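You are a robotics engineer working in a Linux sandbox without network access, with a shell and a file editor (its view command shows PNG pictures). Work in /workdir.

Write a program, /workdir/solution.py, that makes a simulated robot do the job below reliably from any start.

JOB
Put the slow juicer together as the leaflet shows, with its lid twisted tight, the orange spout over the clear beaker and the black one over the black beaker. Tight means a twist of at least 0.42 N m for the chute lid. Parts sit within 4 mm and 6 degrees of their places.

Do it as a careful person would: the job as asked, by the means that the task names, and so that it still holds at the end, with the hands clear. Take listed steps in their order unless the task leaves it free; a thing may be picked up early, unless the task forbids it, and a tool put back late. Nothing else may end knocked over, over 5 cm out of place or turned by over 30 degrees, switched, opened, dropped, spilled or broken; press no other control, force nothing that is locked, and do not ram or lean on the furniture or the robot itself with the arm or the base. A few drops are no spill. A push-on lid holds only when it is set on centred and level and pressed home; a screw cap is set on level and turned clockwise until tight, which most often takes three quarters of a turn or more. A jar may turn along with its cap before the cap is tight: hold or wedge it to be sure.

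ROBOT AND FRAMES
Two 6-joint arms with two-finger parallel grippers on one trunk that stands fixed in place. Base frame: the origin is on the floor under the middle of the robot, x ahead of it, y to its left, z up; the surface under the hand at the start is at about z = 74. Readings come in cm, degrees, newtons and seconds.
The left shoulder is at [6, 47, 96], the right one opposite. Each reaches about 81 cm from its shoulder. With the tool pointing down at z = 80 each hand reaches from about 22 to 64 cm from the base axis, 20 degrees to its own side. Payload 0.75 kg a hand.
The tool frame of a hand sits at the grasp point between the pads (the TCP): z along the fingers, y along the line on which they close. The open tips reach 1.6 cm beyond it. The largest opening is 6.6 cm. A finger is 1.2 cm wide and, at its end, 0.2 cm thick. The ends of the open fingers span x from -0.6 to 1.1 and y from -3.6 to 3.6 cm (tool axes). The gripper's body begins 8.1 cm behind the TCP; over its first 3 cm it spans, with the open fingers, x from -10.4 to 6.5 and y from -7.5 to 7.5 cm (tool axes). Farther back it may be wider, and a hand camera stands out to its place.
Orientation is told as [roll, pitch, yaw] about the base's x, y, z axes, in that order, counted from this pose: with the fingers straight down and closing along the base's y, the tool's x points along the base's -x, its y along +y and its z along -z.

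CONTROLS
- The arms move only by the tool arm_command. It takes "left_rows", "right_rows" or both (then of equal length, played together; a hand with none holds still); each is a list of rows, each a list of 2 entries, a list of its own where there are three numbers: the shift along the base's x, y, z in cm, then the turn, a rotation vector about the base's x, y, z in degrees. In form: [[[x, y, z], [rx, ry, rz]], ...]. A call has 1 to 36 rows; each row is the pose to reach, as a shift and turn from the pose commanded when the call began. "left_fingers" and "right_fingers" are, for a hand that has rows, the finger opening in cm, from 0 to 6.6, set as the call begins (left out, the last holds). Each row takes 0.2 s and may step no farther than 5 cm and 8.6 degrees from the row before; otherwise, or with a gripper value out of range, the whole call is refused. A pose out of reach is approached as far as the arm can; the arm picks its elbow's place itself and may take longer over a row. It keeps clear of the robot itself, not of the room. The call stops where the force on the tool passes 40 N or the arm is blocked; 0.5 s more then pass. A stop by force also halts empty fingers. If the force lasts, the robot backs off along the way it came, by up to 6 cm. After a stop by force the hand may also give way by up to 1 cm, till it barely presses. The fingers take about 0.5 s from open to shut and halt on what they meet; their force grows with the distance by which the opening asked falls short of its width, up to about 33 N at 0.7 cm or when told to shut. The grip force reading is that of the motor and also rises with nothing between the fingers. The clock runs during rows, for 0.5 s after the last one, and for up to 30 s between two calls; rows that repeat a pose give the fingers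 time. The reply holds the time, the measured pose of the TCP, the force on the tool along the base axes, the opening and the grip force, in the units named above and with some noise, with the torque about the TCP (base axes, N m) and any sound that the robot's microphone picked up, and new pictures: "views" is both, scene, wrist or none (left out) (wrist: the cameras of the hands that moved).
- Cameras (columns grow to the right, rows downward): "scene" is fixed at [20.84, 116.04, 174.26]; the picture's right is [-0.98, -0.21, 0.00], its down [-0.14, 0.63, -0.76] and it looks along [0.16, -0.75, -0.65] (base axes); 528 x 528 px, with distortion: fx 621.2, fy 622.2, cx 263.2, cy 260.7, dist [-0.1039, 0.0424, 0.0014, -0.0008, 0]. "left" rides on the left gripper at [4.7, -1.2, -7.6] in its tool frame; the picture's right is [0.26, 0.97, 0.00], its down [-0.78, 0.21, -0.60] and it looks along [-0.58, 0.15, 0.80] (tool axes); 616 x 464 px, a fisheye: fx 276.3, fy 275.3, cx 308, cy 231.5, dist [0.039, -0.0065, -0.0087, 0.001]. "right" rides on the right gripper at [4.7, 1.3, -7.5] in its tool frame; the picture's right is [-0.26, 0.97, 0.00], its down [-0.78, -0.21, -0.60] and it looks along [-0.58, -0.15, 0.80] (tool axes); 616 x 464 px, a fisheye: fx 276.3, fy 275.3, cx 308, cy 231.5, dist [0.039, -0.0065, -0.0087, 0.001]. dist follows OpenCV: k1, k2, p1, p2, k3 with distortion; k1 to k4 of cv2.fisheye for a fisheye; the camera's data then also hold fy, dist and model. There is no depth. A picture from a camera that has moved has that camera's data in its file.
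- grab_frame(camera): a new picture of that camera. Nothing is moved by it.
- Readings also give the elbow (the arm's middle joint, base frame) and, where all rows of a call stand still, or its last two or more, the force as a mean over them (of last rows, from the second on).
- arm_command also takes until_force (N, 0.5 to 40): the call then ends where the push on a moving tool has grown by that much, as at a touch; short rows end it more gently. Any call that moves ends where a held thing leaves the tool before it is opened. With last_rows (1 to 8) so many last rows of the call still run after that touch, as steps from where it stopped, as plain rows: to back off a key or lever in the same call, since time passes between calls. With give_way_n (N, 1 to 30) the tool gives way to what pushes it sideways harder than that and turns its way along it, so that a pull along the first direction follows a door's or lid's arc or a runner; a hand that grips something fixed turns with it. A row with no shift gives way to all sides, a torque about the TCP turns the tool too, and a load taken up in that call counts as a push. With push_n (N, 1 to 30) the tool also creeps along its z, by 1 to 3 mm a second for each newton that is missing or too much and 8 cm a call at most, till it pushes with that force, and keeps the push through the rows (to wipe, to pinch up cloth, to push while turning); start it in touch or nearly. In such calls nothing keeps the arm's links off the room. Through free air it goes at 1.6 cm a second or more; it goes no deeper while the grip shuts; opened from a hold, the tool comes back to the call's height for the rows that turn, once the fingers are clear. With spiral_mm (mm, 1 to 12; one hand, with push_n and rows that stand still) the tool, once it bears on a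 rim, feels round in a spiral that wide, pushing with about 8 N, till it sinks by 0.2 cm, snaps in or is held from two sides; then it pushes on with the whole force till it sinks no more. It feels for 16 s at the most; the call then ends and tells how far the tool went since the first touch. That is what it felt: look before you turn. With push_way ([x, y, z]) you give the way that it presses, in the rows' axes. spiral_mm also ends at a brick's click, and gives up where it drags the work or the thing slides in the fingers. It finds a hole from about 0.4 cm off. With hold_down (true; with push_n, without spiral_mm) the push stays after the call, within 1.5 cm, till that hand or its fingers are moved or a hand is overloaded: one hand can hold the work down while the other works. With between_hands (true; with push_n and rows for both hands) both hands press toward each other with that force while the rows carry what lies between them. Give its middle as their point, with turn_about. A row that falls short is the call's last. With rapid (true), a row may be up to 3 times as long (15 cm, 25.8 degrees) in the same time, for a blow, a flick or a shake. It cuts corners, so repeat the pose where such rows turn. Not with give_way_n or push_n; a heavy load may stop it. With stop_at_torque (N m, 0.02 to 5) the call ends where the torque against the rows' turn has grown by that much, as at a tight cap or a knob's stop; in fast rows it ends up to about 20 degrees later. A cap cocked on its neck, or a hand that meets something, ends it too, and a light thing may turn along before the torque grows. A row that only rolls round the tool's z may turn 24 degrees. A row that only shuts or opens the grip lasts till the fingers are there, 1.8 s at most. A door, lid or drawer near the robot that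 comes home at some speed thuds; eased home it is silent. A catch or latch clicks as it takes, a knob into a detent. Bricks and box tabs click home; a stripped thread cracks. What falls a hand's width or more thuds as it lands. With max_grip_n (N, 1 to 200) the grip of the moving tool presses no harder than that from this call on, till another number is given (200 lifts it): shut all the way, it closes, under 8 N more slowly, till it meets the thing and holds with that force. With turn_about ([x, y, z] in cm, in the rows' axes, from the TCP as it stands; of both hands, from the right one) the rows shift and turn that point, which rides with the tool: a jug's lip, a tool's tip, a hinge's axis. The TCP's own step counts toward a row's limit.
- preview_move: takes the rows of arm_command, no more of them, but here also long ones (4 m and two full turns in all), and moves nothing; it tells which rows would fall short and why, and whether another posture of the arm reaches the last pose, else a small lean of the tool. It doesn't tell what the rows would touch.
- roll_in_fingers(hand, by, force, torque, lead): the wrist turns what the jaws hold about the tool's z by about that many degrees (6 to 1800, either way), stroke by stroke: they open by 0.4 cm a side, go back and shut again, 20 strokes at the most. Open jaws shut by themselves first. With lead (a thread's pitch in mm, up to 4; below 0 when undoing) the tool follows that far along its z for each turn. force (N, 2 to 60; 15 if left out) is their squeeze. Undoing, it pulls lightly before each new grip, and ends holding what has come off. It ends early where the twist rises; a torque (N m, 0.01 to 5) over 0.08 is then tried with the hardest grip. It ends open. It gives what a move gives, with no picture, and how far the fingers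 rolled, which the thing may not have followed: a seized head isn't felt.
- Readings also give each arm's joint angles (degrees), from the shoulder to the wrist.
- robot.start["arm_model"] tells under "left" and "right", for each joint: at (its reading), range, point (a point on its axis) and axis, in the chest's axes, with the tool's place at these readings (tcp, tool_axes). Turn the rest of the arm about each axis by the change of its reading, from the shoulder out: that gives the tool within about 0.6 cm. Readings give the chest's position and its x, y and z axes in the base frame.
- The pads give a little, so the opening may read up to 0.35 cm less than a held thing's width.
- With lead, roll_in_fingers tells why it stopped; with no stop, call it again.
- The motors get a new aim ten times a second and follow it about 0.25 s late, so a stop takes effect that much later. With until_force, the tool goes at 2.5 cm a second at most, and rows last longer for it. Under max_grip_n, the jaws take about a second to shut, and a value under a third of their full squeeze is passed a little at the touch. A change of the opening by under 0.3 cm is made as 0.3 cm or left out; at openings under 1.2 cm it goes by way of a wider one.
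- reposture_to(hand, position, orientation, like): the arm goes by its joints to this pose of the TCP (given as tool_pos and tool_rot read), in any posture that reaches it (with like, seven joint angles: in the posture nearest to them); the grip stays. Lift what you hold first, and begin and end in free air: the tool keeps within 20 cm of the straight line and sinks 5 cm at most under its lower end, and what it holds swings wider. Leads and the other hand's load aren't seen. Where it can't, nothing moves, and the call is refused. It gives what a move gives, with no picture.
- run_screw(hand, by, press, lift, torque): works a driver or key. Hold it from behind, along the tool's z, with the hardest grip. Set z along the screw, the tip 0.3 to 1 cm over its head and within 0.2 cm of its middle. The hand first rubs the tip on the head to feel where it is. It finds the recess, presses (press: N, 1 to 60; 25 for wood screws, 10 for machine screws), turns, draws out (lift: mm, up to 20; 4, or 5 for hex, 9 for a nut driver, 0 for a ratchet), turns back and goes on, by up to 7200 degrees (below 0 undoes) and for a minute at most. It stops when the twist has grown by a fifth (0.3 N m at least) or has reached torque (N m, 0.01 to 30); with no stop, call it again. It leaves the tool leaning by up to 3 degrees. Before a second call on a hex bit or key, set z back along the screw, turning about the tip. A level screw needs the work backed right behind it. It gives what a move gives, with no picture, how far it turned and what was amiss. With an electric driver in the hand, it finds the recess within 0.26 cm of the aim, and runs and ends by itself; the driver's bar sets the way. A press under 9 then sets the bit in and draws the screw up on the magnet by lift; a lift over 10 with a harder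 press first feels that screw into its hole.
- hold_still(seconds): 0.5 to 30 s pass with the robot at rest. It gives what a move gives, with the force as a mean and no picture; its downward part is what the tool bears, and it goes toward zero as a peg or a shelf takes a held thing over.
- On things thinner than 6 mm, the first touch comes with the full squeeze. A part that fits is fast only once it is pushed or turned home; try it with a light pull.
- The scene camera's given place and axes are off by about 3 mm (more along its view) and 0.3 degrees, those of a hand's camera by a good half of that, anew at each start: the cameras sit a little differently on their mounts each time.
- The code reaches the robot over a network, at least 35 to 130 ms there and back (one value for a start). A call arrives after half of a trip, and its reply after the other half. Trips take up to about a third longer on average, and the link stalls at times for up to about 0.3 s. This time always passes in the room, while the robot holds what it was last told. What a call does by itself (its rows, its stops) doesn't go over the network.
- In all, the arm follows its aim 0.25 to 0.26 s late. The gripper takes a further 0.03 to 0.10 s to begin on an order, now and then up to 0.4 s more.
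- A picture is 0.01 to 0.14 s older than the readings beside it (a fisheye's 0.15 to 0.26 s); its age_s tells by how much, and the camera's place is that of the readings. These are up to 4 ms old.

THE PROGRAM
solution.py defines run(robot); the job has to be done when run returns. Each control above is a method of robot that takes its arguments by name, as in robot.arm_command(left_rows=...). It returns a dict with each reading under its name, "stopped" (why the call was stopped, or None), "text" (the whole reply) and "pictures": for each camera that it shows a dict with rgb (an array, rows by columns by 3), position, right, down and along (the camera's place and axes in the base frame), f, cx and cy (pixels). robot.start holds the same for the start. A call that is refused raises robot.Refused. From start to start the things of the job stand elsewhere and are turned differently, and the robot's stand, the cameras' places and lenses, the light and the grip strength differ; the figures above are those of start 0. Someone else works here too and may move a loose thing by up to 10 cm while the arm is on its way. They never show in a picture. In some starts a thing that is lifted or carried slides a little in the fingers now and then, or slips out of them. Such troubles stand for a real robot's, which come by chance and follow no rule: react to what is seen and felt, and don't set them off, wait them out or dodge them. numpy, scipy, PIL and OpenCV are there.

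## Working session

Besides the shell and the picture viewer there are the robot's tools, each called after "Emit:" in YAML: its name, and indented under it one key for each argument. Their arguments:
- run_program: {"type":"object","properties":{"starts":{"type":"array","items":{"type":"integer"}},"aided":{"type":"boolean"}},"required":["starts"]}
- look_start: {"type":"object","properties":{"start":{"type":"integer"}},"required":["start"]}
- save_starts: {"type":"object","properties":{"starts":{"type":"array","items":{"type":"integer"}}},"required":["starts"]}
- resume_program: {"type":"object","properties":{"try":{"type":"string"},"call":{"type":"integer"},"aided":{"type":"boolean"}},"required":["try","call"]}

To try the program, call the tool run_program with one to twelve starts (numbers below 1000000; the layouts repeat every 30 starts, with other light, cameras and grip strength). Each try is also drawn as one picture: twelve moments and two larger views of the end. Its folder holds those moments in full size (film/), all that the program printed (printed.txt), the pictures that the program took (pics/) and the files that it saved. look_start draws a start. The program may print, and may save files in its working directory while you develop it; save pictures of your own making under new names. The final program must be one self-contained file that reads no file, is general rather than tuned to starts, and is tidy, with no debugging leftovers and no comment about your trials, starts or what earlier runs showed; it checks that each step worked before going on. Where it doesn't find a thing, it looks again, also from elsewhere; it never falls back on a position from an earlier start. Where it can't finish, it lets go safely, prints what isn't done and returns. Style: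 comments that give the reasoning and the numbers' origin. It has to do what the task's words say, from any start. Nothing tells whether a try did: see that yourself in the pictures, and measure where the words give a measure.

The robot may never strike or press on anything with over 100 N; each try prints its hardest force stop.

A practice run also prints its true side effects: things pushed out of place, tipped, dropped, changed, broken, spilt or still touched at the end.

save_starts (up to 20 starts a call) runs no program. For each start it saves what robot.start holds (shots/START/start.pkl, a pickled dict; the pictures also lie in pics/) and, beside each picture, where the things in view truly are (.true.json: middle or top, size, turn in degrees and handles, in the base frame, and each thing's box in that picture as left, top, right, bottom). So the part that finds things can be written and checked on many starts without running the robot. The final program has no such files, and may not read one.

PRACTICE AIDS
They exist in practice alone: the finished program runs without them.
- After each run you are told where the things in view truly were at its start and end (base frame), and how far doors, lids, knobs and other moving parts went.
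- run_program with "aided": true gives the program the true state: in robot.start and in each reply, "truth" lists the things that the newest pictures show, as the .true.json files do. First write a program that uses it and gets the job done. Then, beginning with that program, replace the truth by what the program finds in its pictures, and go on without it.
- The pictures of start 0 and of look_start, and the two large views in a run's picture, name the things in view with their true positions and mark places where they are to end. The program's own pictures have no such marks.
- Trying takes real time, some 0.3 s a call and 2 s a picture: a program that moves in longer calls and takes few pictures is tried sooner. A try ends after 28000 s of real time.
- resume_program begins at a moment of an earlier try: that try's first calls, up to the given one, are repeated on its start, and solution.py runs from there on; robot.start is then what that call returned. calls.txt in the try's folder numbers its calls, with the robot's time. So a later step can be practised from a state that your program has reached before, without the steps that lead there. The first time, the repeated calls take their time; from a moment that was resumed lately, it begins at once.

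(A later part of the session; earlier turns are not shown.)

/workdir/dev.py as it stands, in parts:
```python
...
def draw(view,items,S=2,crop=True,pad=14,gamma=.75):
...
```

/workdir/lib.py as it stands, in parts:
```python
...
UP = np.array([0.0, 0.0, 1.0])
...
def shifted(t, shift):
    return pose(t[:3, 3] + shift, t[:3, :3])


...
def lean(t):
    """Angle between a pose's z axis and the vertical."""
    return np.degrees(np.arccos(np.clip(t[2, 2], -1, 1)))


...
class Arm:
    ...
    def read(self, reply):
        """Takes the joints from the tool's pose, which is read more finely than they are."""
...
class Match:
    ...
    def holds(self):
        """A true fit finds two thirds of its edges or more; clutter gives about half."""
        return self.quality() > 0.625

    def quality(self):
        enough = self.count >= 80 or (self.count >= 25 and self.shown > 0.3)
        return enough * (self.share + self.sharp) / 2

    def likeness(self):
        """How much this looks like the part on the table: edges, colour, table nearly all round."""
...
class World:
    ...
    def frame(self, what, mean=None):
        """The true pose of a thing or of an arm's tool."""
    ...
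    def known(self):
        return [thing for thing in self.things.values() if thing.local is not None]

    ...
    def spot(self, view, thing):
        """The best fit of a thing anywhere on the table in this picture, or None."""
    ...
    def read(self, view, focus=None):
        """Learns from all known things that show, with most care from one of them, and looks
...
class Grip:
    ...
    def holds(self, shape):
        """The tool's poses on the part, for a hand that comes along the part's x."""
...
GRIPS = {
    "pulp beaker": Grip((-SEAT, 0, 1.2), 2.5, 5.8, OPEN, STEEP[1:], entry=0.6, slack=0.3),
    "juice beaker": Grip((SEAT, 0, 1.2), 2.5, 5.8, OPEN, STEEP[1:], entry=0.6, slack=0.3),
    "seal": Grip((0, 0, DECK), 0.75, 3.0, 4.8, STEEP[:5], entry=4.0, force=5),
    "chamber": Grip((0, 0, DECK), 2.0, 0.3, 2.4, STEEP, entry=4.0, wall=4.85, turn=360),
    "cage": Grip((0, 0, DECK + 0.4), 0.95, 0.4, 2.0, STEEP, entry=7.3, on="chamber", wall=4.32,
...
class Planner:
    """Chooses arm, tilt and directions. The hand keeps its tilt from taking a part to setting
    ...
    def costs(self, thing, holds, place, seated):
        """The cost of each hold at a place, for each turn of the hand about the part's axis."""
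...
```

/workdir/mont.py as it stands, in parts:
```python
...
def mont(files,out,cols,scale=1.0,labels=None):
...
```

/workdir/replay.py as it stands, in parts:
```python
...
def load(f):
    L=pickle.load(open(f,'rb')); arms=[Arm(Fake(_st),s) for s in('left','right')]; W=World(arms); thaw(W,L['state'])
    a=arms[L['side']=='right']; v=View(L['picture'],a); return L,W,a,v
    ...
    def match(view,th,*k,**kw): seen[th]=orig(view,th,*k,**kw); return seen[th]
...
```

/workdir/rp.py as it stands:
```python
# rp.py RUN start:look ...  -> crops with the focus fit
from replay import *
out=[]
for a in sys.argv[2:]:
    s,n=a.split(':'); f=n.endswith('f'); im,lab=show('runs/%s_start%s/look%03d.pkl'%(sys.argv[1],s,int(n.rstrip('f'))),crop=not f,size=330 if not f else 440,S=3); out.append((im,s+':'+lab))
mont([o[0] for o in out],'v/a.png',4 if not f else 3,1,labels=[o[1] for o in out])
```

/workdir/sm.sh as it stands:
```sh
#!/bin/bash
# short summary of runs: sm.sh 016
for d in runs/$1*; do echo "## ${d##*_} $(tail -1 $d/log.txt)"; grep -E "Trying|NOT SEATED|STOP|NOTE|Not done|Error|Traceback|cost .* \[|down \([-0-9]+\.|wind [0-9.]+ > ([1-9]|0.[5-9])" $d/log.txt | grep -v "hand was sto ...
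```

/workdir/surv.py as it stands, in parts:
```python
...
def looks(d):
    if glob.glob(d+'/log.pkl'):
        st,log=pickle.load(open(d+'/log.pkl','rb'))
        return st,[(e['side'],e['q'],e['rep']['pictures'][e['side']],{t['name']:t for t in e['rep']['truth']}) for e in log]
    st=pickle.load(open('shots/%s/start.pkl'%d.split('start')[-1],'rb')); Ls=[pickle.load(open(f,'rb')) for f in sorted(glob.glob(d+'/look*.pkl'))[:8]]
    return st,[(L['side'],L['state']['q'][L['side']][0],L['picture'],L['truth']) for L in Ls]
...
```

Emit:
run_program:
  starts: [48,50,54,58,59,61,62,63,64,65,66,67]
  aided: true

```text
start 48: the program ran to its end; ended at 278 s after 199 calls; force stops 0; side effects: none; picture: runs/017_start48/film.png
truly, at the start (base frame, cm): juice beaker middle [53.2, -20.7, 77.3], turned -169.0 degrees; pulp beaker middle [68.8, 54.0, 77.3], turned -110.0 degrees; shaft seal middle [39.9, 44.6, 74.5], turned -62.0 degrees; juicing chamber middle [63.1, 38.6, 77.7], turned 160.0 degrees; wiper cage middle [44.0, -2.0, 77.2], turned 74.0 degrees; strainer cone middle [70.0, -18.7, 77.4], turned 78.0 degrees; auger middle [59.4, -11.8, 77.8], turned -117.0 degrees; feed funnel middle [44.7, 34.7, 75.7], turned 150.0 degrees; food pusher middle [43.8, 22.8, 77.9], turned 159.0 degrees; chute lid middle [51.7, 57.8, 77.3], turned 160.0 degrees; slow juicer base middle [58.0, 13.0, 80.7], turned -90.0 degrees
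truly, at the end (base frame, cm): juice beaker middle [58.0, 3.9, 78.5], turned 147.0 degrees; pulp beaker middle [58.1, 22.1, 78.5], turned 160.0 degrees; shaft seal middle [39.9, 44.6, 74.5], turned -62.0 degrees; juicing chamber middle [63.1, 38.6, 77.7], turned 160.0 degrees; wiper cage middle [44.0, -2.0, 77.2], turned 74.0 degrees; strainer cone middle [70.0, -18.7, 77.4], turned 78.0 degrees; auger middle [59.4, -11.8, 77.8], turned -117.0 degrees; feed funnel middle [44.7, 34.7, 75.7], turned 150.0 degrees; food pusher middle [43.8, 22.8, 77.9], turned 159.0 degrees; chute lid middle [51.7, 57.8, 77.3], turned 160.0 degrees
END calls 199 t 278

start 50: the program ran to its end; ended at 562 s after 450 calls; force stops 0; side effects: none; picture: runs/017_start50/film.png
truly, at the start (base frame, cm): juice beaker middle [29.8, -30.7, 77.3], turned 159.0 degrees; pulp beaker middle [45.3, 61.3, 77.3], turned -126.0 degrees; shaft seal middle [56.2, 44.3, 74.5], turned 53.0 degrees; juicing chamber middle [45.5, 43.3, 77.7], turned -103.0 degrees; wiper cage middle [27.8, 15.4, 77.2], turned -67.0 degrees; strainer cone middle [49.8, -23.8, 77.4], turned -37.0 degrees; auger middle [56.1, 11.1, 77.8], turned 95.0 degrees; feed funnel middle [27.8, 39.6, 75.7], turned 55.0 degrees; food pusher middle [53.1, -4.4, 77.9], turned -125.0 degrees; chute lid middle [27.9, 56.9, 77.3], turned -152.0 degrees; slow juicer base middle [43.0, 18.0, 80.7], turned -90.0 degrees
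truly, at the end (base frame, cm): juice beaker middle [42.9, 8.8, 78.5], turned 64.0 degrees; pulp beaker middle [43.1, 27.1, 78.5], turned 24.0 degrees; juicing chamber middle [43.0, 17.9, 87.2], turned -92.0 degrees; feed funnel middle [43.0, 17.9, 97.3], turned 100.0 degrees; food pusher middle [43.0, 18.0, 96.4], turned -135.0 degrees; chute lid middle [43.0, 17.9, 93.5], turned -80.0 degrees; long post middle [48.0, -75.5, 81.7], turned -90.0 degrees; long post middle [48.0, -80.5, 81.7], turned -90.0 degrees
END calls 450 t 562

start 54: the program ran to its end; ended at 575 s after 446 calls; force stops 0; side effects: none; picture: runs/017_start54/film.png
truly, at the start (base frame, cm): juice beaker middle [29.1, -24.8, 77.3], turned -91.0 degrees; pulp beaker middle [62.7, 16.0, 77.3], turned 29.0 degrees; shaft seal middle [33.8, 17.6, 74.5], turned -64.0 degrees; juicing chamber middle [39.9, 29.0, 77.7], turned 173.0 degrees; wiper cage middle [63.2, -12.1, 77.2], turned -136.0 degrees; strainer cone middle [41.1, -23.2, 77.4], turned -117.0 degrees; auger middle [44.7, -38.3, 77.8], turned -138.0 degrees; feed funnel middle [55.2, 46.2, 75.7], turned -131.0 degrees; food pusher middle [36.6, 9.0, 77.9], turned 77.0 degrees; chute lid middle [38.2, 50.7, 77.3], turned -111.0 degrees; slow juicer base middle [48.0, 3.0, 80.7], turned -90.0 degrees
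truly, at the end (base frame, cm): juice beaker middle [48.1, -6.2, 78.5], turned 63.0 degrees; pulp beaker middle [48.1, 12.1, 78.5], turned -41.0 degrees; juicing chamber middle [48.0, 2.8, 87.2], turned -92.0 degrees; feed funnel middle [48.0, 2.8, 97.3], turned -144.0 degrees; food pusher middle [47.9, 2.7, 96.4], turned -13.0 degrees; chute lid middle [48.0, 2.8, 93.5], turned -144.0 degrees
END calls 446 t 575

start 58: the program ran to its end; ended at 565 s after 439 calls; force stops 0; side effects: none; picture: runs/017_start58/film.png
truly, at the start (base frame, cm): juice beaker middle [30.4, -6.1, 77.3], turned -6.0 degrees; pulp beaker middle [31.0, 7.9, 77.3], turned 23.0 degrees; shaft seal middle [32.9, 37.6, 74.5], turned 91.0 degrees; juicing chamber middle [57.4, 23.1, 77.7], turned -62.0 degrees; wiper cage middle [46.9, -28.3, 77.2], turned 15.0 degrees; strainer cone middle [41.3, -44.4, 77.4], turned 89.0 degrees; auger middle [71.5, -31.2, 77.8], turned -23.0 degrees; feed funnel middle [37.0, 27.4, 75.7], turned 118.0 degrees; food pusher middle [28.6, -28.7, 77.9], turned 146.0 degrees; chute lid middle [55.4, 44.3, 77.3], turned 5.0 degrees; slow juicer base middle [48.0, -2.0, 80.7], turned -90.0 degrees
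truly, at the end (base frame, cm): juice beaker middle [48.0, -11.1, 78.5], turned -56.0 degrees; pulp beaker middle [48.0, 7.1, 78.5], turned 84.0 degrees; juicing chamber middle [48.2, -2.1, 87.2], turned -91.0 degrees; feed funnel middle [48.2, -2.0, 97.3], turned 166.0 degrees; food pusher middle [48.3, -2.0, 96.4], turned 37.0 degrees; chute lid middle [48.2, -2.1, 93.5], turned -43.0 degrees
END calls 439 t 564

start 59: the program ran to its end; ended at 584 s after 460 calls; force stops 0; side effects: none; picture: runs/017_start59/film.png
truly, at the start (base frame, cm): juice beaker middle [31.8, -26.7, 77.3], turned 179.0 degrees; pulp beaker middle [56.4, 50.1, 77.3], turned 145.0 degrees; shaft seal middle [40.0, 25.5, 74.5], turned 41.0 degrees; juicing chamber middle [54.3, 28.4, 77.7], turned -72.0 degrees; wiper cage middle [45.8, -21.6, 77.2], turned 177.0 degrees; strainer cone middle [42.4, -39.9, 77.4], turned -73.0 degrees; auger middle [61.2, -16.3, 77.8], turned -150.0 degrees; feed funnel middle [34.6, 7.8, 75.7], turned -9.0 degrees; food pusher middle [34.3, -8.6, 77.9], turned -91.0 degrees; chute lid middle [32.9, 49.3, 77.3], turned -63.0 degrees; slow juicer base middle [48.0, 3.0, 80.7], turned -90.0 degrees
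truly, at the end (base frame, cm): juice beaker middle [48.1, -6.1, 78.5], turned 110.0 degrees; pulp beaker middle [48.1, 12.1, 78.5], turned -4.0 degrees; juicing chamber middle [48.1, 2.9, 87.2], turned -90.0 degrees; feed funnel middle [48.1, 2.9, 97.3], turned 102.0 degrees; food pusher middle [48.2, 2.9, 96.4], turned -122.0 degrees; chute lid middle [48.1, 2.9, 93.5], turned 46.0 degrees
END calls 460 t 584

start 61: the program ran to its end; ended at 588 s after 454 calls; force stops 0; side effects: none; picture: runs/017_start61/film.png
truly, at the start (base frame, cm): juice beaker middle [29.0, -25.7, 77.3], turned -127.0 degrees; pulp beaker middle [55.3, 64.7, 77.3], turned 173.0 degrees; shaft seal middle [24.4, 34.2, 74.5], turned 156.0 degrees; juicing chamber middle [44.2, 46.1, 77.7], turned -89.0 degrees; wiper cage middle [28.4, 7.2, 77.2], turned -78.0 degrees; strainer cone middle [63.0, -15.5, 77.4], turned 102.0 degrees; auger middle [44.5, -0.9, 77.8], turned 155.0 degrees; feed funnel middle [57.1, 26.5, 75.7], turned 86.0 degrees; food pusher middle [53.9, 13.0, 77.9], turned 22.0 degrees; chute lid middle [36.2, 64.5, 77.3], turned 55.0 degrees; slow juicer base middle [43.0, 18.0, 80.7], turned -90.0 degrees
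truly, at the end (base frame, cm): juice beaker middle [43.0, 8.8, 78.5], turned 129.0 degrees; pulp beaker middle [43.1, 27.1, 78.5], turned 2.0 degrees; juicing chamber middle [43.1, 17.9, 87.2], turned -92.0 degrees; feed funnel middle [43.1, 17.9, 97.3], turned 63.0 degrees; food pusher middle [43.0, 18.0, 96.4], turned 163.0 degrees; chute lid middle [43.1, 17.9, 93.5], turned 140.0 degrees; long post middle [48.0, -75.5, 81.7], turned -90.0 degrees; long post middle [48.0, -80.5, 81.7], turned -90.0 degrees
END calls 454 t 588

start 62: the program ran to its end; ended at 594 s after 457 calls; force stops 0; side effects: none; picture: runs/017_start62/film.png
truly, at the start (base frame, cm): juice beaker middle [38.2, -29.8, 77.3], turned 7.0 degrees; pulp beaker middle [59.1, 50.0, 77.3], turned -157.0 degrees; shaft seal middle [48.6, 47.3, 74.5], turned 0.0 degrees; juicing chamber middle [51.6, 34.1, 77.7], turned -78.0 degrees; wiper cage middle [55.3, -21.9, 77.2], turned 117.0 degrees; strainer cone middle [36.1, -4.6, 77.4], turned -163.0 degrees; auger middle [43.9, -18.9, 77.8], turned 106.0 degrees; feed funnel middle [35.0, 33.3, 75.7], turned 67.0 degrees; food pusher middle [35.0, -21.5, 77.9], turned -139.0 degrees; chute lid middle [38.0, 54.5, 77.3], turned 112.0 degrees; slow juicer base middle [53.0, 8.0, 80.7], turned -90.0 degrees
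truly, at the end (base frame, cm): juice beaker middle [53.0, -1.2, 78.5], turned -62.0 degrees; pulp beaker middle [53.1, 17.1, 78.5], turned 53.0 degrees; juicing chamber middle [53.1, 7.9, 87.2], turned -92.0 degrees; feed funnel middle [53.1, 7.9, 97.3], turned 1.0 degrees; food pusher middle [53.2, 8.0, 96.4], turned -70.0 degrees; chute lid middle [53.1, 7.9, 93.5], turned 110.0 degrees
END calls 457 t 594

start 63: the program ran to its end; ended at 576 s after 442 calls; force stops 0; side effects: none; picture: runs/017_start63/film.png
truly, at the start (base frame, cm): juice beaker middle [29.7, -36.1, 77.3], turned -119.0 degrees; pulp beaker middle [47.8, 45.2, 77.3], turned 22.0 degrees; shaft seal middle [58.3, 13.8, 74.5], turned 93.0 degrees; juicing chamber middle [48.7, 27.0, 77.7], turned -90.0 degrees; wiper cage middle [66.9, -13.4, 77.2], turned 83.0 degrees; strainer cone middle [41.0, -42.1, 77.4], turned -85.0 degrees; auger middle [35.6, -5.8, 77.8], turned -102.0 degrees; feed funnel middle [33.4, 32.3, 75.7], turned 151.0 degrees; food pusher middle [52.3, -36.1, 77.9], turned 93.0 degrees; chute lid middle [35.6, 52.2, 77.3], turned -106.0 degrees; slow juicer base middle [48.0, 3.0, 80.7], turned -90.0 degrees
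truly, at the end (base frame, cm): juice beaker middle [48.0, -6.1, 78.5], turned 172.0 degrees; pulp beaker middle [48.1, 12.1, 78.5], turned -158.0 degrees; juicing chamber middle [48.1, 3.1, 87.2], turned -92.0 degrees; feed funnel middle [48.1, 3.1, 97.3], turned 66.0 degrees; food pusher middle [48.1, 3.3, 96.4], turned -138.0 degrees; chute lid middle [48.1, 3.1, 93.5], turned -19.0 degrees
END calls 442 t 576

start 64: the program ran to its end; ended at 631 s after 494 calls; force stops 0; side effects: none; picture: runs/017_start64/film.png
truly, at the start (base frame, cm): juice beaker middle [29.9, -33.1, 77.3], turned 31.0 degrees; pulp beaker middle [34.5, 27.2, 77.3], turned 129.0 degrees; shaft seal middle [55.1, 33.9, 74.5], turned -112.0 degrees; juicing chamber middle [46.2, 23.3, 77.7], turned 89.0 degrees; wiper cage middle [62.6, -30.4, 77.2], turned 90.0 degrees; strainer cone middle [31.5, -17.7, 77.4], turned 37.0 degrees; auger middle [39.0, -37.4, 77.8], turned 162.0 degrees; feed funnel middle [31.9, 6.9, 75.7], turned -91.0 degrees; food pusher middle [42.3, -52.1, 77.9], turned -29.0 degrees; chute lid middle [40.6, 42.9, 77.3], turned 113.0 degrees
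truly, at the end (base frame, cm): juice beaker middle [48.1, -16.1, 78.5], turned -30.0 degrees; pulp beaker middle [48.0, 2.1, 78.5], turned -129.0 degrees; juicing chamber middle [48.1, -7.1, 87.2], turned -92.0 degrees; feed funnel middle [48.1, -7.1, 97.3], turned -43.0 degrees; food pusher middle [48.2, -7.0, 96.4], turned -88.0 degrees; chute lid middle [48.1, -7.1, 93.5], turned 73.0 degrees
END calls 494 t 630

start 65: the program ran to its end; ended at 543 s after 426 calls; force stops 0; side effects: none; picture: runs/017_start65/film.png
truly, at the start (base frame, cm): juice beaker middle [62.2, -34.0, 77.3], turned -143.0 degrees; pulp beaker middle [58.9, 50.4, 77.3], turned -2.0 degrees; shaft seal middle [38.8, 14.2, 74.5], turned -20.0 degrees; juicing chamber middle [56.4, 30.7, 77.7], turned -85.0 degrees; wiper cage middle [38.0, 0.9, 77.2], turned -61.0 degrees; strainer cone middle [49.9, -29.9, 77.4], turned 53.0 degrees; auger middle [55.3, -18.7, 77.8], turned -18.0 degrees; feed funnel middle [42.7, 27.0, 75.7], turned 165.0 degrees; food pusher middle [64.6, -17.4, 77.9], turned -173.0 degrees; chute lid middle [36.6, 45.9, 77.3], turned 6.0 degrees; slow juicer base middle [53.0, 3.0, 80.7], turned -90.0 degrees
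truly, at the end (base frame, cm): juice beaker middle [53.1, -6.1, 78.5], turned -63.0 degrees; pulp beaker middle [53.1, 12.1, 78.5], turned -92.0 degrees; juicing chamber middle [53.1, 3.0, 87.2], turned -91.0 degrees; feed funnel middle [53.1, 2.9, 97.3], turned 109.0 degrees; food pusher middle [53.1, 2.8, 96.4], turned -108.0 degrees; chute lid middle [53.1, 3.0, 93.5], turned 112.0 degrees
END calls 426 t 542

start 66: the program ran to its end; ended at 618 s after 492 calls; force stops 0; side effects: none; picture: runs/017_start66/film.png
truly, at the start (base frame, cm): juice beaker middle [55.1, -20.4, 77.3], turned 88.0 degrees; pulp beaker middle [58.9, 49.1, 77.3], turned -146.0 degrees; shaft seal middle [46.3, 37.0, 74.5], turned -137.0 degrees; juicing chamber middle [61.7, 36.5, 77.7], turned -175.0 degrees; wiper cage middle [44.8, -36.9, 77.2], turned 78.0 degrees; strainer cone middle [65.8, -25.4, 77.4], turned 40.0 degrees; auger middle [32.8, -7.8, 77.8], turned 118.0 degrees; feed funnel middle [38.4, 5.5, 75.7], turned 4.0 degrees; food pusher middle [57.9, -10.8, 77.9], turned -39.0 degrees; chute lid middle [40.8, 52.8, 77.3], turned -156.0 degrees; slow juicer base middle [53.0, 8.0, 80.7], turned -90.0 degrees
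truly, at the end (base frame, cm): juice beaker middle [52.9, -1.3, 78.5], turned 84.0 degrees; pulp beaker middle [53.1, 17.1, 78.5], turned 113.0 degrees; juicing chamber middle [53.1, 8.0, 87.2], turned -92.0 degrees; feed funnel middle [53.1, 8.0, 97.3], turned -17.0 degrees; food pusher middle [53.3, 8.0, 96.4], turned -39.0 degrees; chute lid middle [53.1, 8.0, 93.5], turned -62.0 degrees
END calls 492 t 618

start 67: the program ran to its end; ended at 610 s after 480 calls; force stops 0; side effects: none; picture: runs/017_start67/film.png
truly, at the start (base frame, cm): juice beaker middle [30.8, -30.8, 77.3], turned 161.0 degrees; pulp beaker middle [61.1, 41.6, 77.3], turned -108.0 degrees; shaft seal middle [33.4, 30.8, 74.5], turned -47.0 degrees; juicing chamber middle [55.8, 24.4, 77.7], turned -122.0 degrees; wiper cage middle [48.8, -28.9, 77.2], turned -138.0 degrees; strainer cone middle [67.9, -13.1, 77.4], turned -104.0 degrees; auger middle [41.3, -50.4, 77.8], turned 129.0 degrees; feed funnel middle [32.5, 11.7, 75.7], turned -118.0 degrees; food pusher middle [34.0, -12.4, 77.9], turned 130.0 degrees; chute lid middle [46.4, 46.9, 77.3], turned -138.0 degrees; slow juicer base middle [48.0, -2.0, 80.7], turned -90.0 degrees
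truly, at the end (base frame, cm): juice beaker middle [48.0, -11.1, 78.5], turned 91.0 degrees; pulp beaker middle [48.1, 7.1, 78.5], turned 132.0 degrees; juicing chamber middle [48.1, -1.9, 87.2], turned -91.0 degrees; feed funnel middle [48.1, -2.0, 97.3], turned -78.0 degrees; food pusher middle [48.1, -2.1, 96.4], turned 41.0 degrees; chute lid middle [48.1, -1.9, 93.5], turned -27.0 degrees
END calls 480 t 610
```

```bash
cd /workdir; ./sm.sh 017; cut -c1-200 runs/017_start48/log.txt | tail -45
```

```text
## start48 END calls 199 t 278
   [94] down (0.22, 0.11) 1.2(-0,1,-2|-8) 1.1(0,1,-6|-9) 0.8(0,1,-9|-9) 0.6(-3,-4,-12|11) F [-6.00 -5.70 10.80]
   [105] down (-0.22, -0.11) 1.6(-0,-0,-6|-7) 1.5(-1,1,-10|-6) 0.9(-2,0,-9|7) F [-2.00 -1.40  7.20]
   [117] down (-0.11, 0.22) 2.0(1,-1,-5|-3) 2.0(0,0,-10|-5) 0.8(-1,1,-4|7) 0.7(-3,-0,-9|9) F [-4.60 -5.00  8.80]
   [124] down (0.11, -0.22) 1.6(0,0,-6|-9) 1.3(1,2,-8|-7) 0.9(-3,-3,-10|8) F [-6.50 -6.40  8.00]
Trying again: the juice beaker does not go down
== [132] juice beaker: right tilt 66 az 61>126 cost 4.1 [ 41.80 -26.80]
Trying again: no hand can bring the seal to its place
Trying again: no hand can bring the seal to its place
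Trying again: no hand can bring the seal to its place
Trying again: no hand can bring the seal to its place
Trying again: no hand can bring the seal to its place
Trying again: no hand can bring the seal to its place
Trying again: no hand can bring the seal to its place
Trying again: no hand can bring the seal to its place

## start50 END calls 450 t 562
== [196] strainer: right tilt 20 az 80>119 cost 1.0 [28.00  0.20]
0.56 0.58 0.61 0.58 0.62 0.70 1.06 
## start54 END calls 446 t 575
Trying again: the strainer has moved
0.37 0.54 0.60 0.67 0.67 0.66 0.90 
## start58 END calls 439 t 564
0.49 0.49 0.64 0.60 0.66 0.66 0.91 
## start59 END calls 460 t 584
0.52 0.55 0.61 0.62 0.60 0.64 0.94 
## start61 END calls 454 t 588
Trying again: the seal is not where it was
0.43 0.50 0.53 0.49 0.54 0.69 0.89 
## start62 END calls 457 t 594
== [229] auger: right tilt 20 az 108>90 cost 1.3 [35.20  0.20]
Trying again: the funnel is not where it was
0.59 0.62 0.67 0.75 0.61 0.62 0.99 
## start63 END calls 442 t 576
0.40 0.65 0.67 0.69 0.64 0.75 1.07 
## start64 END calls 494 t 630
   [194] down (0.22, 0.11) 1.5(-3,1,-5|0) 1.2(-2,1,-6|1) 1.0(-2,1,-11|6) F [-6.90  6.40  6.30]
   [204] down (-0.22, -0.11) 1.2(0,-2,1|-3) 1.0(-0,-0,-2|-2) 1.0(-1,1,-8|1) 0.9(-1,1,-13|4) 0.8(-1,2,-17|11) F [-5.10  8.00 10.80]
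   [214] down (-0.11, 0.22) 1.8(-2,2,-5|2) 0.7(-1,-1,0|-0) 0.2(-1,-1,-1|0) 0.2(-2,2,-6|4) 0.2(-2,2,-11|6) F [-5.50  6.00  6.40]
0.48 0.51 0.59 0.60 0.57 0.56 0.89 
## start65 END calls 426 t 542
0.60 0.59 0.59 0.60 0.60 0.61 0.62 
## start66 END calls 492 t 618
   [109] down (0.22, 0.11) 2.1(-1,-0,-7|-3) 1.1(-0,1,-2|-1) 0.5(1,0,-2|1) 0.6(0,-1,-8|4) F [2.60 1.10 4.30]
   [119] down (-0.22, -0.11) 1.3(0,-0,-3|-3) 0.7(-1,-1,-4|-3) 0.2(-1,0,-4|-2) 0.1(-2,-1,-8|1) 0.1(-2,-1,-10|1) F [11.40  9.20  0.6
== [420] pusher: right tilt 30 az 60>119 cost 1.0 [35.80  2.00]
0.43 0.59 0.59 0.62 0.62 0.62 0.87 
## start67 END calls 480 t 610
   NOT SEATED chamber off [-0.05  0.07  0.17] lean 3.8 yaw 3.5 | true [47.9, -1.9, 87.7] tilt 4 yaw -86.0
  [284] STOPPED stopped in row 7 (right hand): the held thing left the tool
  [284] NOTE heard thud
Trying again: the right hand did not get there: stopped in row 7 (right hand): the held thing left the tool
0.59 0.66 0.66 0.66 0.65 0.84 0.61 
  [60] t99 look r:base90/85 juic94/92 | rel [ -4.34 -33.48   3.30] lean 0.1 err [ 0.46  0.22 -0.05] truelean 0
  [66] t108 look r:juic84/82 | rel [ -4.31 -33.45   6.41] lean 2.3 err [ 0.39  0.25 -0.04] truelean 0 w5.53
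  [69] t114 look r:base92/89 juic75/76 | rel [ 0.29 -8.68  8.45] lean 1.0 err [0.19 0.72 0.10] truelean 2 w5.53
  [72] t117 look r:base94/93 juic86/82 | rel [ 0.23 -9.29  6.51] lean 0.7 err [0.23 0.61 0.06] truelean 1 w5.53
   [76] down (0, 0) 0.8(1,-1,-2|6) 0.7(-0,-2,-6|8) 0.6(-1,-5,-10|11) F [-4.80 -2.80 11.10]
  [78] t122 look r:base89/87 juic70/68 | rel [ 0.31 -8.86  5.12] lean 2.5 err [0.41 0.54 0.07] truelean 3 w5.53
   [85] down (0, 0) 1.7(-1,-1,-6|-7) 1.3(-2,1,-7|-7) 1.0(-1,2,-10|-7) 0.6(-2,-5,-11|8) F [-9.00 -6.80  8.40]
  [87] t130 look r:base90/85 juic70/68 | rel [ 0.26 -8.91  5.14] lean 1.5 err [0.46 0.49 0.19] truelean 7 w5.51
   [94] down (0.22, 0.11) 1.2(-0,1,-2|-8) 1.1(0,1,-6|-9) 0.8(0,1,-9|-9) 0.6(-3,-4,-12|11) F [-6.00 -5.70 10.80]
  [96] t138 look r:base88/88 juic69/69 | rel [ 0.56 -8.70  5.08] lean 0.4 err [0.46 0.40 0.23] truelean 6 w5.51
   [105] down (-0.22, -0.11) 1.6(-0,-0,-6|-7) 1.5(-1,1,-10|-6) 0.9(-2,0,-9|7) F [-2.00 -1.40  7.20]
  [107] t147 look r:base95/94 juic78/73 | rel [-0.01 -9.39  5.35] lean 0.8 err [0.39 0.41 0.30] truelean 4 w5.51
   [117] down (-0.11, 0.22) 2.0(1,-1,-5|-3) 2.0(0,0,-10|-5) 0.8(-1,1,-4|7) 0.7(-3,-0,-9|9) F [-4.60 -5.00  8.80]
  [119] t158 look r:base93/88 juic77/69 | rel [ 0.30 -8.93  5.22] lean 0.7 err [0.40 0.37 0.27] truelean 4 w5.51
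   [124] down (0.11, -0.22) 1.6(0,0,-6|-9) 1.3(1,2,-8|-7) 0.9(-3,-3,-10|8) F [-6.50 -6.40  8.00]
  [126] t165 look r:base95/93 juic76/75 | rel [ 0.49 -9.19  5.36] lean 0.5 err [0.39 0.31 0.31] truelean 3 w5.51
Trying again: the juice beaker does not go down
== [132] juice beaker: right tilt 66 az 61>126 cost 4.1 [ 41.80 -26.80]
  [134] t175 look r:juic76/65 | rel [ 0.44 -9.10 15.61] lean 0.8 err [0.44 0.30 0.26] truelean 3 w5.51
  [137] t181 look r:base90/83 juic69/73 | rel [-16.39 -40.72   6.15] lean 1.1 err [0.31 0.08 0.30] truelean 3 w5.51
  [140] t186 look r:base96/92 juic77/69 | rel [-16.09 -40.56   4.82] lean 1.8 err [0.31 0.14 0.27] truelean 3 w5.51
   [143] down (0, 0) 0.4(-0,0,-3|6) 0.3(-1,1,-7|13) F [-6.80 -3.30 12.90]
  [145] t191 look r:base96/94 juic77/70 | rel [-16.07 -40.62   3.55] lean 0.4 err [0.33 0.08 0.20] truelean 0 w5.51
  [150] t199 look r:base97/90 juic100/99 | rel [-16.17 -40.76   3.27] lean 0.0 err [ 0.23 -0.06 -0.08] truelean 0
== [150] juice beaker: right tilt 56 az 129>60 cost 16.9 
  [153] t204 look r:base98/93 juic86/90 | rel [-16.01 -40.93   3.27] lean 0.1 err [ 0.39 -0.23 -0.08] truelean 0
  [156] t209 look r:base95/86 juic93/90 | rel [-16.07 -41.09   3.28] lean 0.1 err [ 0.33 -0.39 -0.07] truelean 0
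  [161] t217 look r:base96/91 juic91/96 | rel [-16.07 -41.24   6.34] lean 0.6 err [ 0.33 -0.54 -0.11] truelean 0 w5.53
  [164] t225 look r:base90/90 juic76/80 | rel [ 0.17 -8.92  8.53] lean 0.9 err [ 0.07 -0.12  0.08] truelean 2 w5.53
  [167] t228 look r:base94/94 juic98/84 | rel [ 0.21 -9.06  6.55] lean 0.4 err [ 0.11 -0.06  0.00] truelean 1 w5.53
   [171] down (0, 0) 0.6(0,0,-1|2) 0.2(0,1,-1|5) 0.2(-1,-1,-7|11) F [-7.70 -5.80 10.60]
  [176] t238 look r:base92/91 juic98/89 | rel [ 0.10 -9.16  4.49] lean 0.5 err [ 0.10 -0.06 -0.06] truelean 0
   SEATED juice beaker off [ 0.02 -0.03  0.03] lean 0.4 yaw 39.8 | true [58.0, 3.9, 78.5] tilt 0 yaw 147.0
Trying again: no hand can bring the seal to its place
Trying again: no hand can bring the seal to its place
Trying again: no hand can bring the seal to its place
Trying again: no hand can bring the seal to its place
Trying again: no hand can bring the seal to its place
Trying again: no hand can bring the seal to its place
Trying again: no hand can bring the seal to its place
Trying again: no hand can bring the seal to its place
Trying again: no hand can bring the seal to its place
Trying again: no hand can bring the seal to its place
Stopped: the seal is not in its place. Not done: seal, chamber, cage, strainer, auger, lid, funnel, pusher.
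END calls 199 t 278
```

```bash
cd /workdir && cat leaf.py | head -30; head -24 runs/017_start48/log.txt | cut -c1-170; ls runs/017_start48 | tr '\n' ' '
```

```text
from replay import *
def one(d):
    fs=sorted(glob.glob(d+'/look*.pkl'))[:8]; V=[]
    for f in fs: L,W,a,v=load(f); W.read(v); V.append(v)
    t0=time.time(); W.place_leaflet(V); b=W.frame(W.things['base'])[:3,3]
    print(d,W.leaflet[:2,3]-b[:2],'%.0f'%heading(W.leaflet[:,0]),'%.1fs'%(time.time()-t0))
    v=V[0]; im=v.rgb.clip(0,255).astype(np.uint8).copy(); P=np.vstack([line(a,b)[:,:3] for a,b in zip(LEAFLET,np.roll(LEAFLET,1,0))])
    for u in v.project(apply(v.back@W.leaflet,P))[::3]: cv2.circle(im,u.astype(int).tolist(),2,(255,0,255),-1)
    return Image.fromarray(im[::-1,::-1]).resize((308,232))
if __name__=='__main__':
    ds=sum((sorted(glob.glob('runs/%s*'%r)) for r in sys.argv[1:]),[]); mont([one(d) for d in ds],'v/a.png',4,1,labels=[d[-2:] for d in ds])
  [3] t10 look l:base98/97
  [6] t17 look l:base97/96
  [9] t22 look l:base94/96
  [12] t26 look l:base100/99
  [16] t32 look r:base98/95
  [19] t36 look r:base98/92
  [22] t40 look r:base100/98
  [25] t43 look r:base97/98
== [25] pulp beaker: left tilt 20 az 9>-79 cost 1.2 
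  [29] t54 look l:pulp86/88 | rel [10.38 41.22  3.29] lean 0.0 err [-0.42  0.22 -0.06] truelean 0
  [32] t57 look l:pulp86/88 | rel [10.37 41.20  3.29] lean 0.0 err [-0.43  0.20 -0.06] truelean 0
  [37] t63 look l:pulp91/89 | rel [10.45 41.14  6.22] lean 0.4 err [-0.45  0.24 -0.03] truelean 0 w5.66
  [40] t71 look l:base89/86 pulp90/91 | rel [0.07 9.45 8.09] lean 1.4 err [-0.23  0.05  0.04] truelean 1 w5.66
  [43] t73 look l:base89/85 pulp100/98 | rel [-0.15  9.24  6.52] lean 0.1 err [-0.15  0.04  0.07] truelean 0 w5.66
   [48] down (0, 0) 0.6(0,0,1|3) 0.1(1,0,-0|3) 0.1(-0,0,-5|9) 0.1(-1,0,-10|16) F [-5.00  4.20 15.70]
  [53] t84 look l:base91/90 pulp88/95 | rel [-0.12  9.07  4.51] lean 0.3 err [-0.22 -0.03 -0.04] truelean 0
   SEATED pulp beaker off [0.08 0.03 0.02] lean 0.3 yaw -0.2 | true [58.1, 22.1, 78.5] tilt 0 yaw 160.0
== [53] juice beaker: right tilt 56 az 99>60 cost 16.8 
  [57] t95 look r:base88/76 juic84/80 | rel [ -4.37 -33.47   3.29] lean 0.1 err [ 0.43  0.23 -0.06] truelean 0
  [60] t99 look r:base90/85 juic94/92 | rel [ -4.34 -33.48   3.30] lean 0.1 err [ 0.46  0.22 -0.05] truelean 0
  [66] t108 look r:juic84/82 | rel [ -4.31 -33.45   6.41] lean 2.3 err [ 0.39  0.25 -0.04] truelean 0 w5.53
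  [69] t114 look r:base92/89 juic75/76 | rel [ 0.29 -8.68  8.45] lean 1.0 err [0.19 0.72 0.10] truelean 2 w5.53
  [72] t117 look r:base94/93 juic86/82 | rel [ 0.23 -9.29  6.51] lean 0.7 err [0.23 0.61 0.06] truelean 1 w5.53
   [76] down (0, 0) 0.8(1,-1,-2|6) 0.7(-0,-2,-6|8) 0.6(-1,-5,-10|11) F [-4.80 -2.80 11.10]
calls.txt film film.png log.txt look003.pkl look006.pkl look009.pkl look012.pkl look016.pkl look019.pkl look022.pkl look025.pkl look029.pkl look032.pkl look037.pkl look040.pkl look043.pkl look053.pkl look057.pkl look060.pkl look066.pkl look069.pkl look072.pkl look078.pkl look087.pkl look096.pkl look107.pkl look119.pkl look126.pkl look134.pkl look137.pkl look140.pkl look145.pkl look150.pkl look153.pkl look156.pkl look161.pkl look164.pkl look167.pkl look176.pkl moves.pkl pics printed.txt solution.py state025.pkl state053.pkl state132.pkl state150.pkl 
```

```bash
cd /workdir && rm -f v/a.png; python rp.py 017 48:57 48:60 48:66 48:69 48:72 48:78 48:161 48:164
```

```text
(no output)
```

View /workdir/v/a.png

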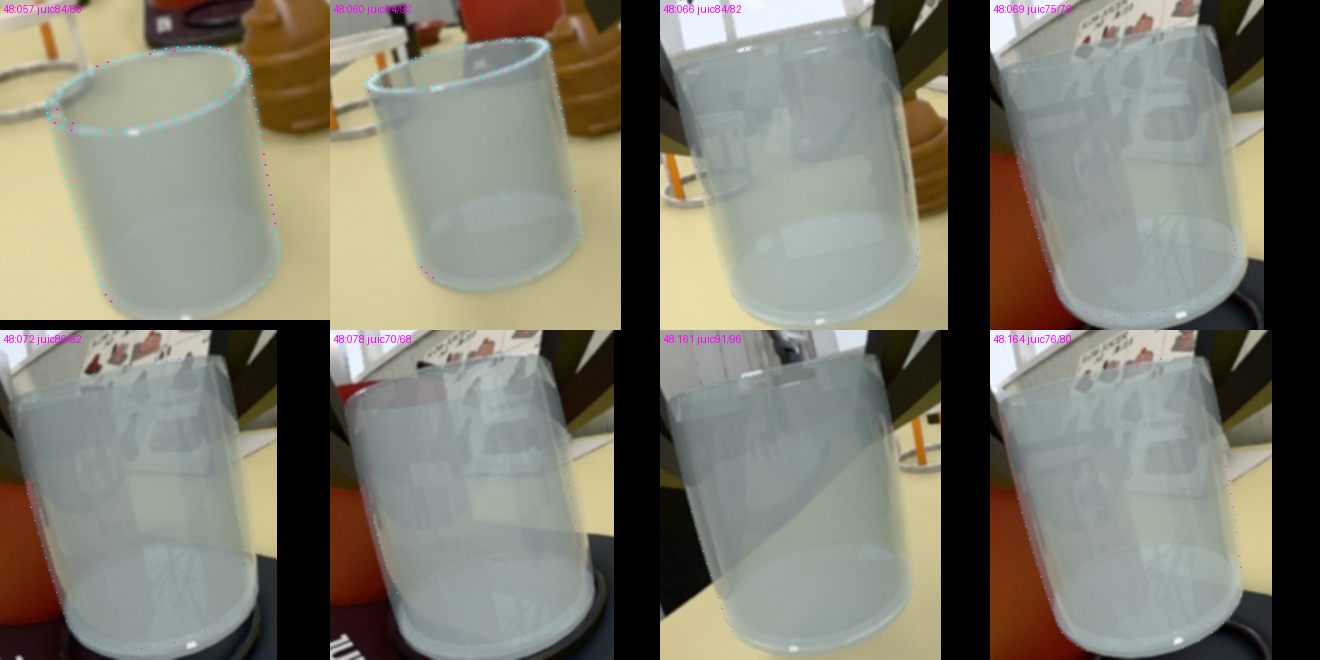

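```bash
cd /workdir && rm -f v/a.png; python leaf.py 017
```

```text
runs/017_start48 [23.20 24.80] -4 3.0s
runs/017_start50 [21.60 22.40] -2 2.9s
runs/017_start54 [23.20 19.20] 0 2.8s
runs/017_start58 [22.40 21.60] -6 3.1s
runs/017_start59 [21.60 32.00] -2 2.7s
runs/017_start61 [23.20 19.20] 2 2.9s
runs/017_start62 [17.60 14.40] 6 3.1s
runs/017_start63 [17.60 17.60] -10 3.1s
runs/017_start64 [22.40 27.20] -8 3.0s
runs/017_start65 [17.60 16.80] -16 3.0s
runs/017_start66 [21.60 26.40] -4 3.1s
runs/017_start67 [20.00 29.60] -4 2.8s
```

View /workdir/v/a.png

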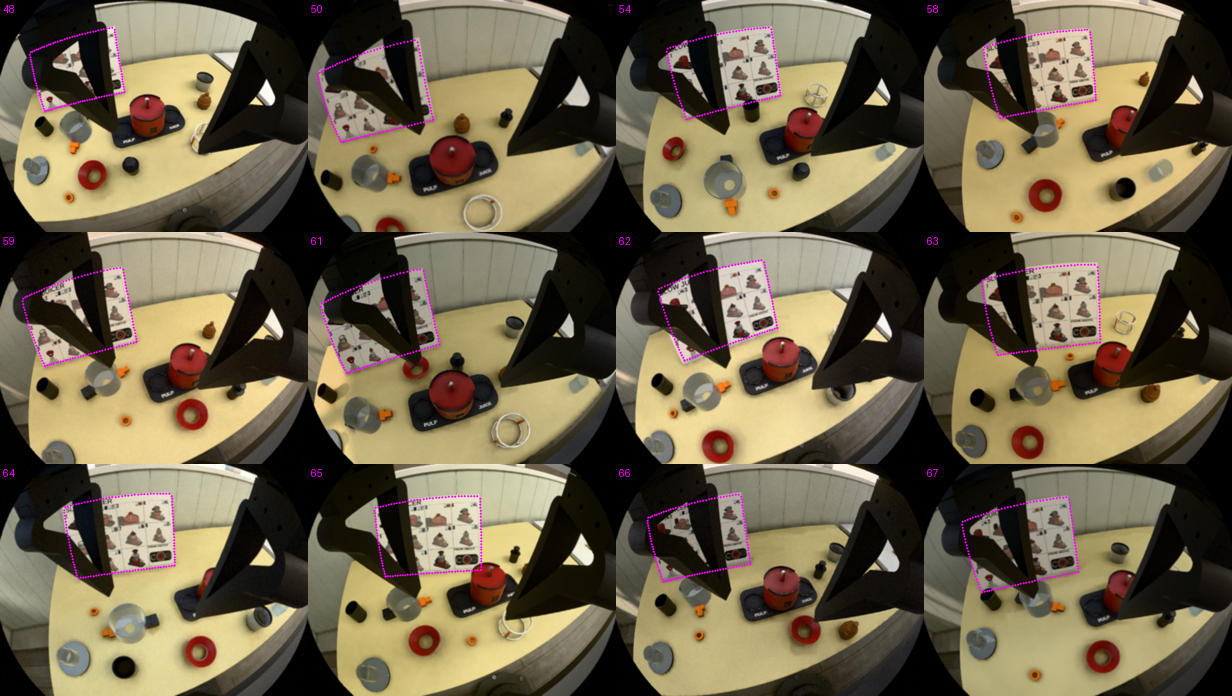

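```bash
cd /workdir && cat > pl.py <<'EOF'
from replay import *
d=glob.glob('runs/%s_start%s'%(sys.argv[1],sys.argv[2]))[0]
L,W,a,v=load('%s/look%03d.pkl'%(d,int(sys.argv[3]))); W.read(v,W.things.get(L['asked']))
for t in W.known(): print(t.name, t.holder and (getattr(t.holder,'name',None) or t.holder.side), W.frame(t)[:3,3], '%.2f'%t.trust)
for a in W.arms: print(a.side,W.mean[W.joints[a]])
P=Planner(W); th=W.things[sys.argv[4]]; holds=P.holds(th)
seat=shifted(P.seat(th),UP*GRIPS[th.name].drop)
c1=P.costs(th,holds,W.frame(th),False); c2=P.costs(th,holds,seat,True)
for (arm,h),x,y in zip(holds,c1,c2): print(arm.side,round(180-lean(h)),'%.1f %.1f'%(x.min(),y.min()))
EOF
python pl.py 017 48 176 seal; grep "== " runs/016_start48/log.txt
```

```text
base None [58.01 13.92 74.03] 0.92
pulp beaker base [57.91 22.99 75.26] 0.93
juice beaker base [58.14  4.76 75.23] 0.91
seal None [68.00 13.21 74.00] 0.00
chamber None [62.74 39.37 74.00] 0.85
cage None [44.23 -1.43 73.97] 0.89
strainer None [ 70.36 -17.83  73.99] 0.93
auger None [ 59.64 -11.08  74.01] 0.77
lid None [51.01 58.47 73.99] 0.82
funnel None [44.34 35.24 74.00] 0.91
pusher None [43.59 23.33 73.98] 0.81
left [-1.09 -0.08 -0.14 -0.10  2.03 -0.07]
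right [-0.08  0.30 -0.86  2.12 -0.72 -0.30]
left 10 inf inf
left 20 inf 0.2
left 30 inf 0.5
left 38 inf 1.2
left 45 inf 2.6
right 10 inf inf
right 20 inf inf
right 30 inf inf
right 38 inf inf
right 45 inf inf
== [25] pulp beaker: left tilt 30 az -20>-89 cost 1.3 
== [57] juice beaker: right tilt 56 az 100>60 cost 16.6 
== [94] seal: left tilt 20 az 119>-29 cost 1.6 
== [128] chamber: left tilt 45 az -99>10 cost 3.4 
== [161] cage: left tilt 30 az -29>-19 cost 0.7 
```

```bash
cd /workdir && cat > hist.py <<'EOF'
from replay import *
d=glob.glob('runs/%s_start%s'%(sys.argv[1],sys.argv[2]))[0]; name=sys.argv[3]; last=None
for f in sorted(glob.glob(d+'/look*.pkl')):
    L=pickle.load(open(f,'rb')); st=L['state']; h,l=st['things'][name]
    now=(h,None if l is None else tuple(l[:2,3].round(0)),round(float(st['trust'][name]),2))
    if now!=last: print('before',f[-7:-4],now)
    last=now
EOF
python hist.py 017 48 seal
```

```text
before 003 (None, (np.float64(40.0), np.float64(43.0)), 0.93)
before 006 (None, (np.float64(40.0), np.float64(43.0)), 0.96)
before 016 (None, (np.float64(40.0), np.float64(43.0)), 0.98)
before 140 (None, (np.float64(40.0), np.float64(43.0)), 0.0)
before 145 (None, (np.float64(40.0), np.float64(43.0)), 0.71)
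before 150 (None, (np.float64(40.0), np.float64(43.0)), 0.0)
before 156 (None, (np.float64(68.0), np.float64(13.0)), 0.81)
before 164 (None, (np.float64(68.0), np.float64(13.0)), 0.0)
```

```bash
cd /workdir && cat > one.py <<'EOF'
# one.py RUN START name looks...: the match / spot of a thing in these looks (full picture crops)
from replay import *
d=glob.glob('runs/%s_start%s'%(sys.argv[1],sys.argv[2]))[0]; name=sys.argv[3]; ims=[]; labs=[]
for n in sys.argv[4:]:
    L,W,a,v=load('%s/look%03d.pkl'%(d,int(n))); th=W.things[name]; ms=[]; lab=n
    if th.local is not None:
        m=W.match(v,th); ms.append(m); lab+=' match n%d shown%.2f q%.2f'%(m.count,m.shown,m.quality())
    m=W.spot(v,th)
    if m: ms.append(m); lab+=' spot %.2f q%.2f n%d'%(m.likeness(),m.quality(),m.count)
    print(lab); ims.append(draw(v,ms,S=1,crop=False)); labs.append(lab)
mont(ims,'v/a.png',3,1,labels=labs)
EOF
rm -f v/a.png; python one.py 017 48 seal 137 145 153
```

```text
137 match n21 shown0.50 q0.00 spot 0.00 q0.86 n42
145 match n26 shown0.63 q0.60 spot 0.17 q0.58 n43
153 match n0 shown0.00 q0.00 spot 0.61 q0.80 n52
```

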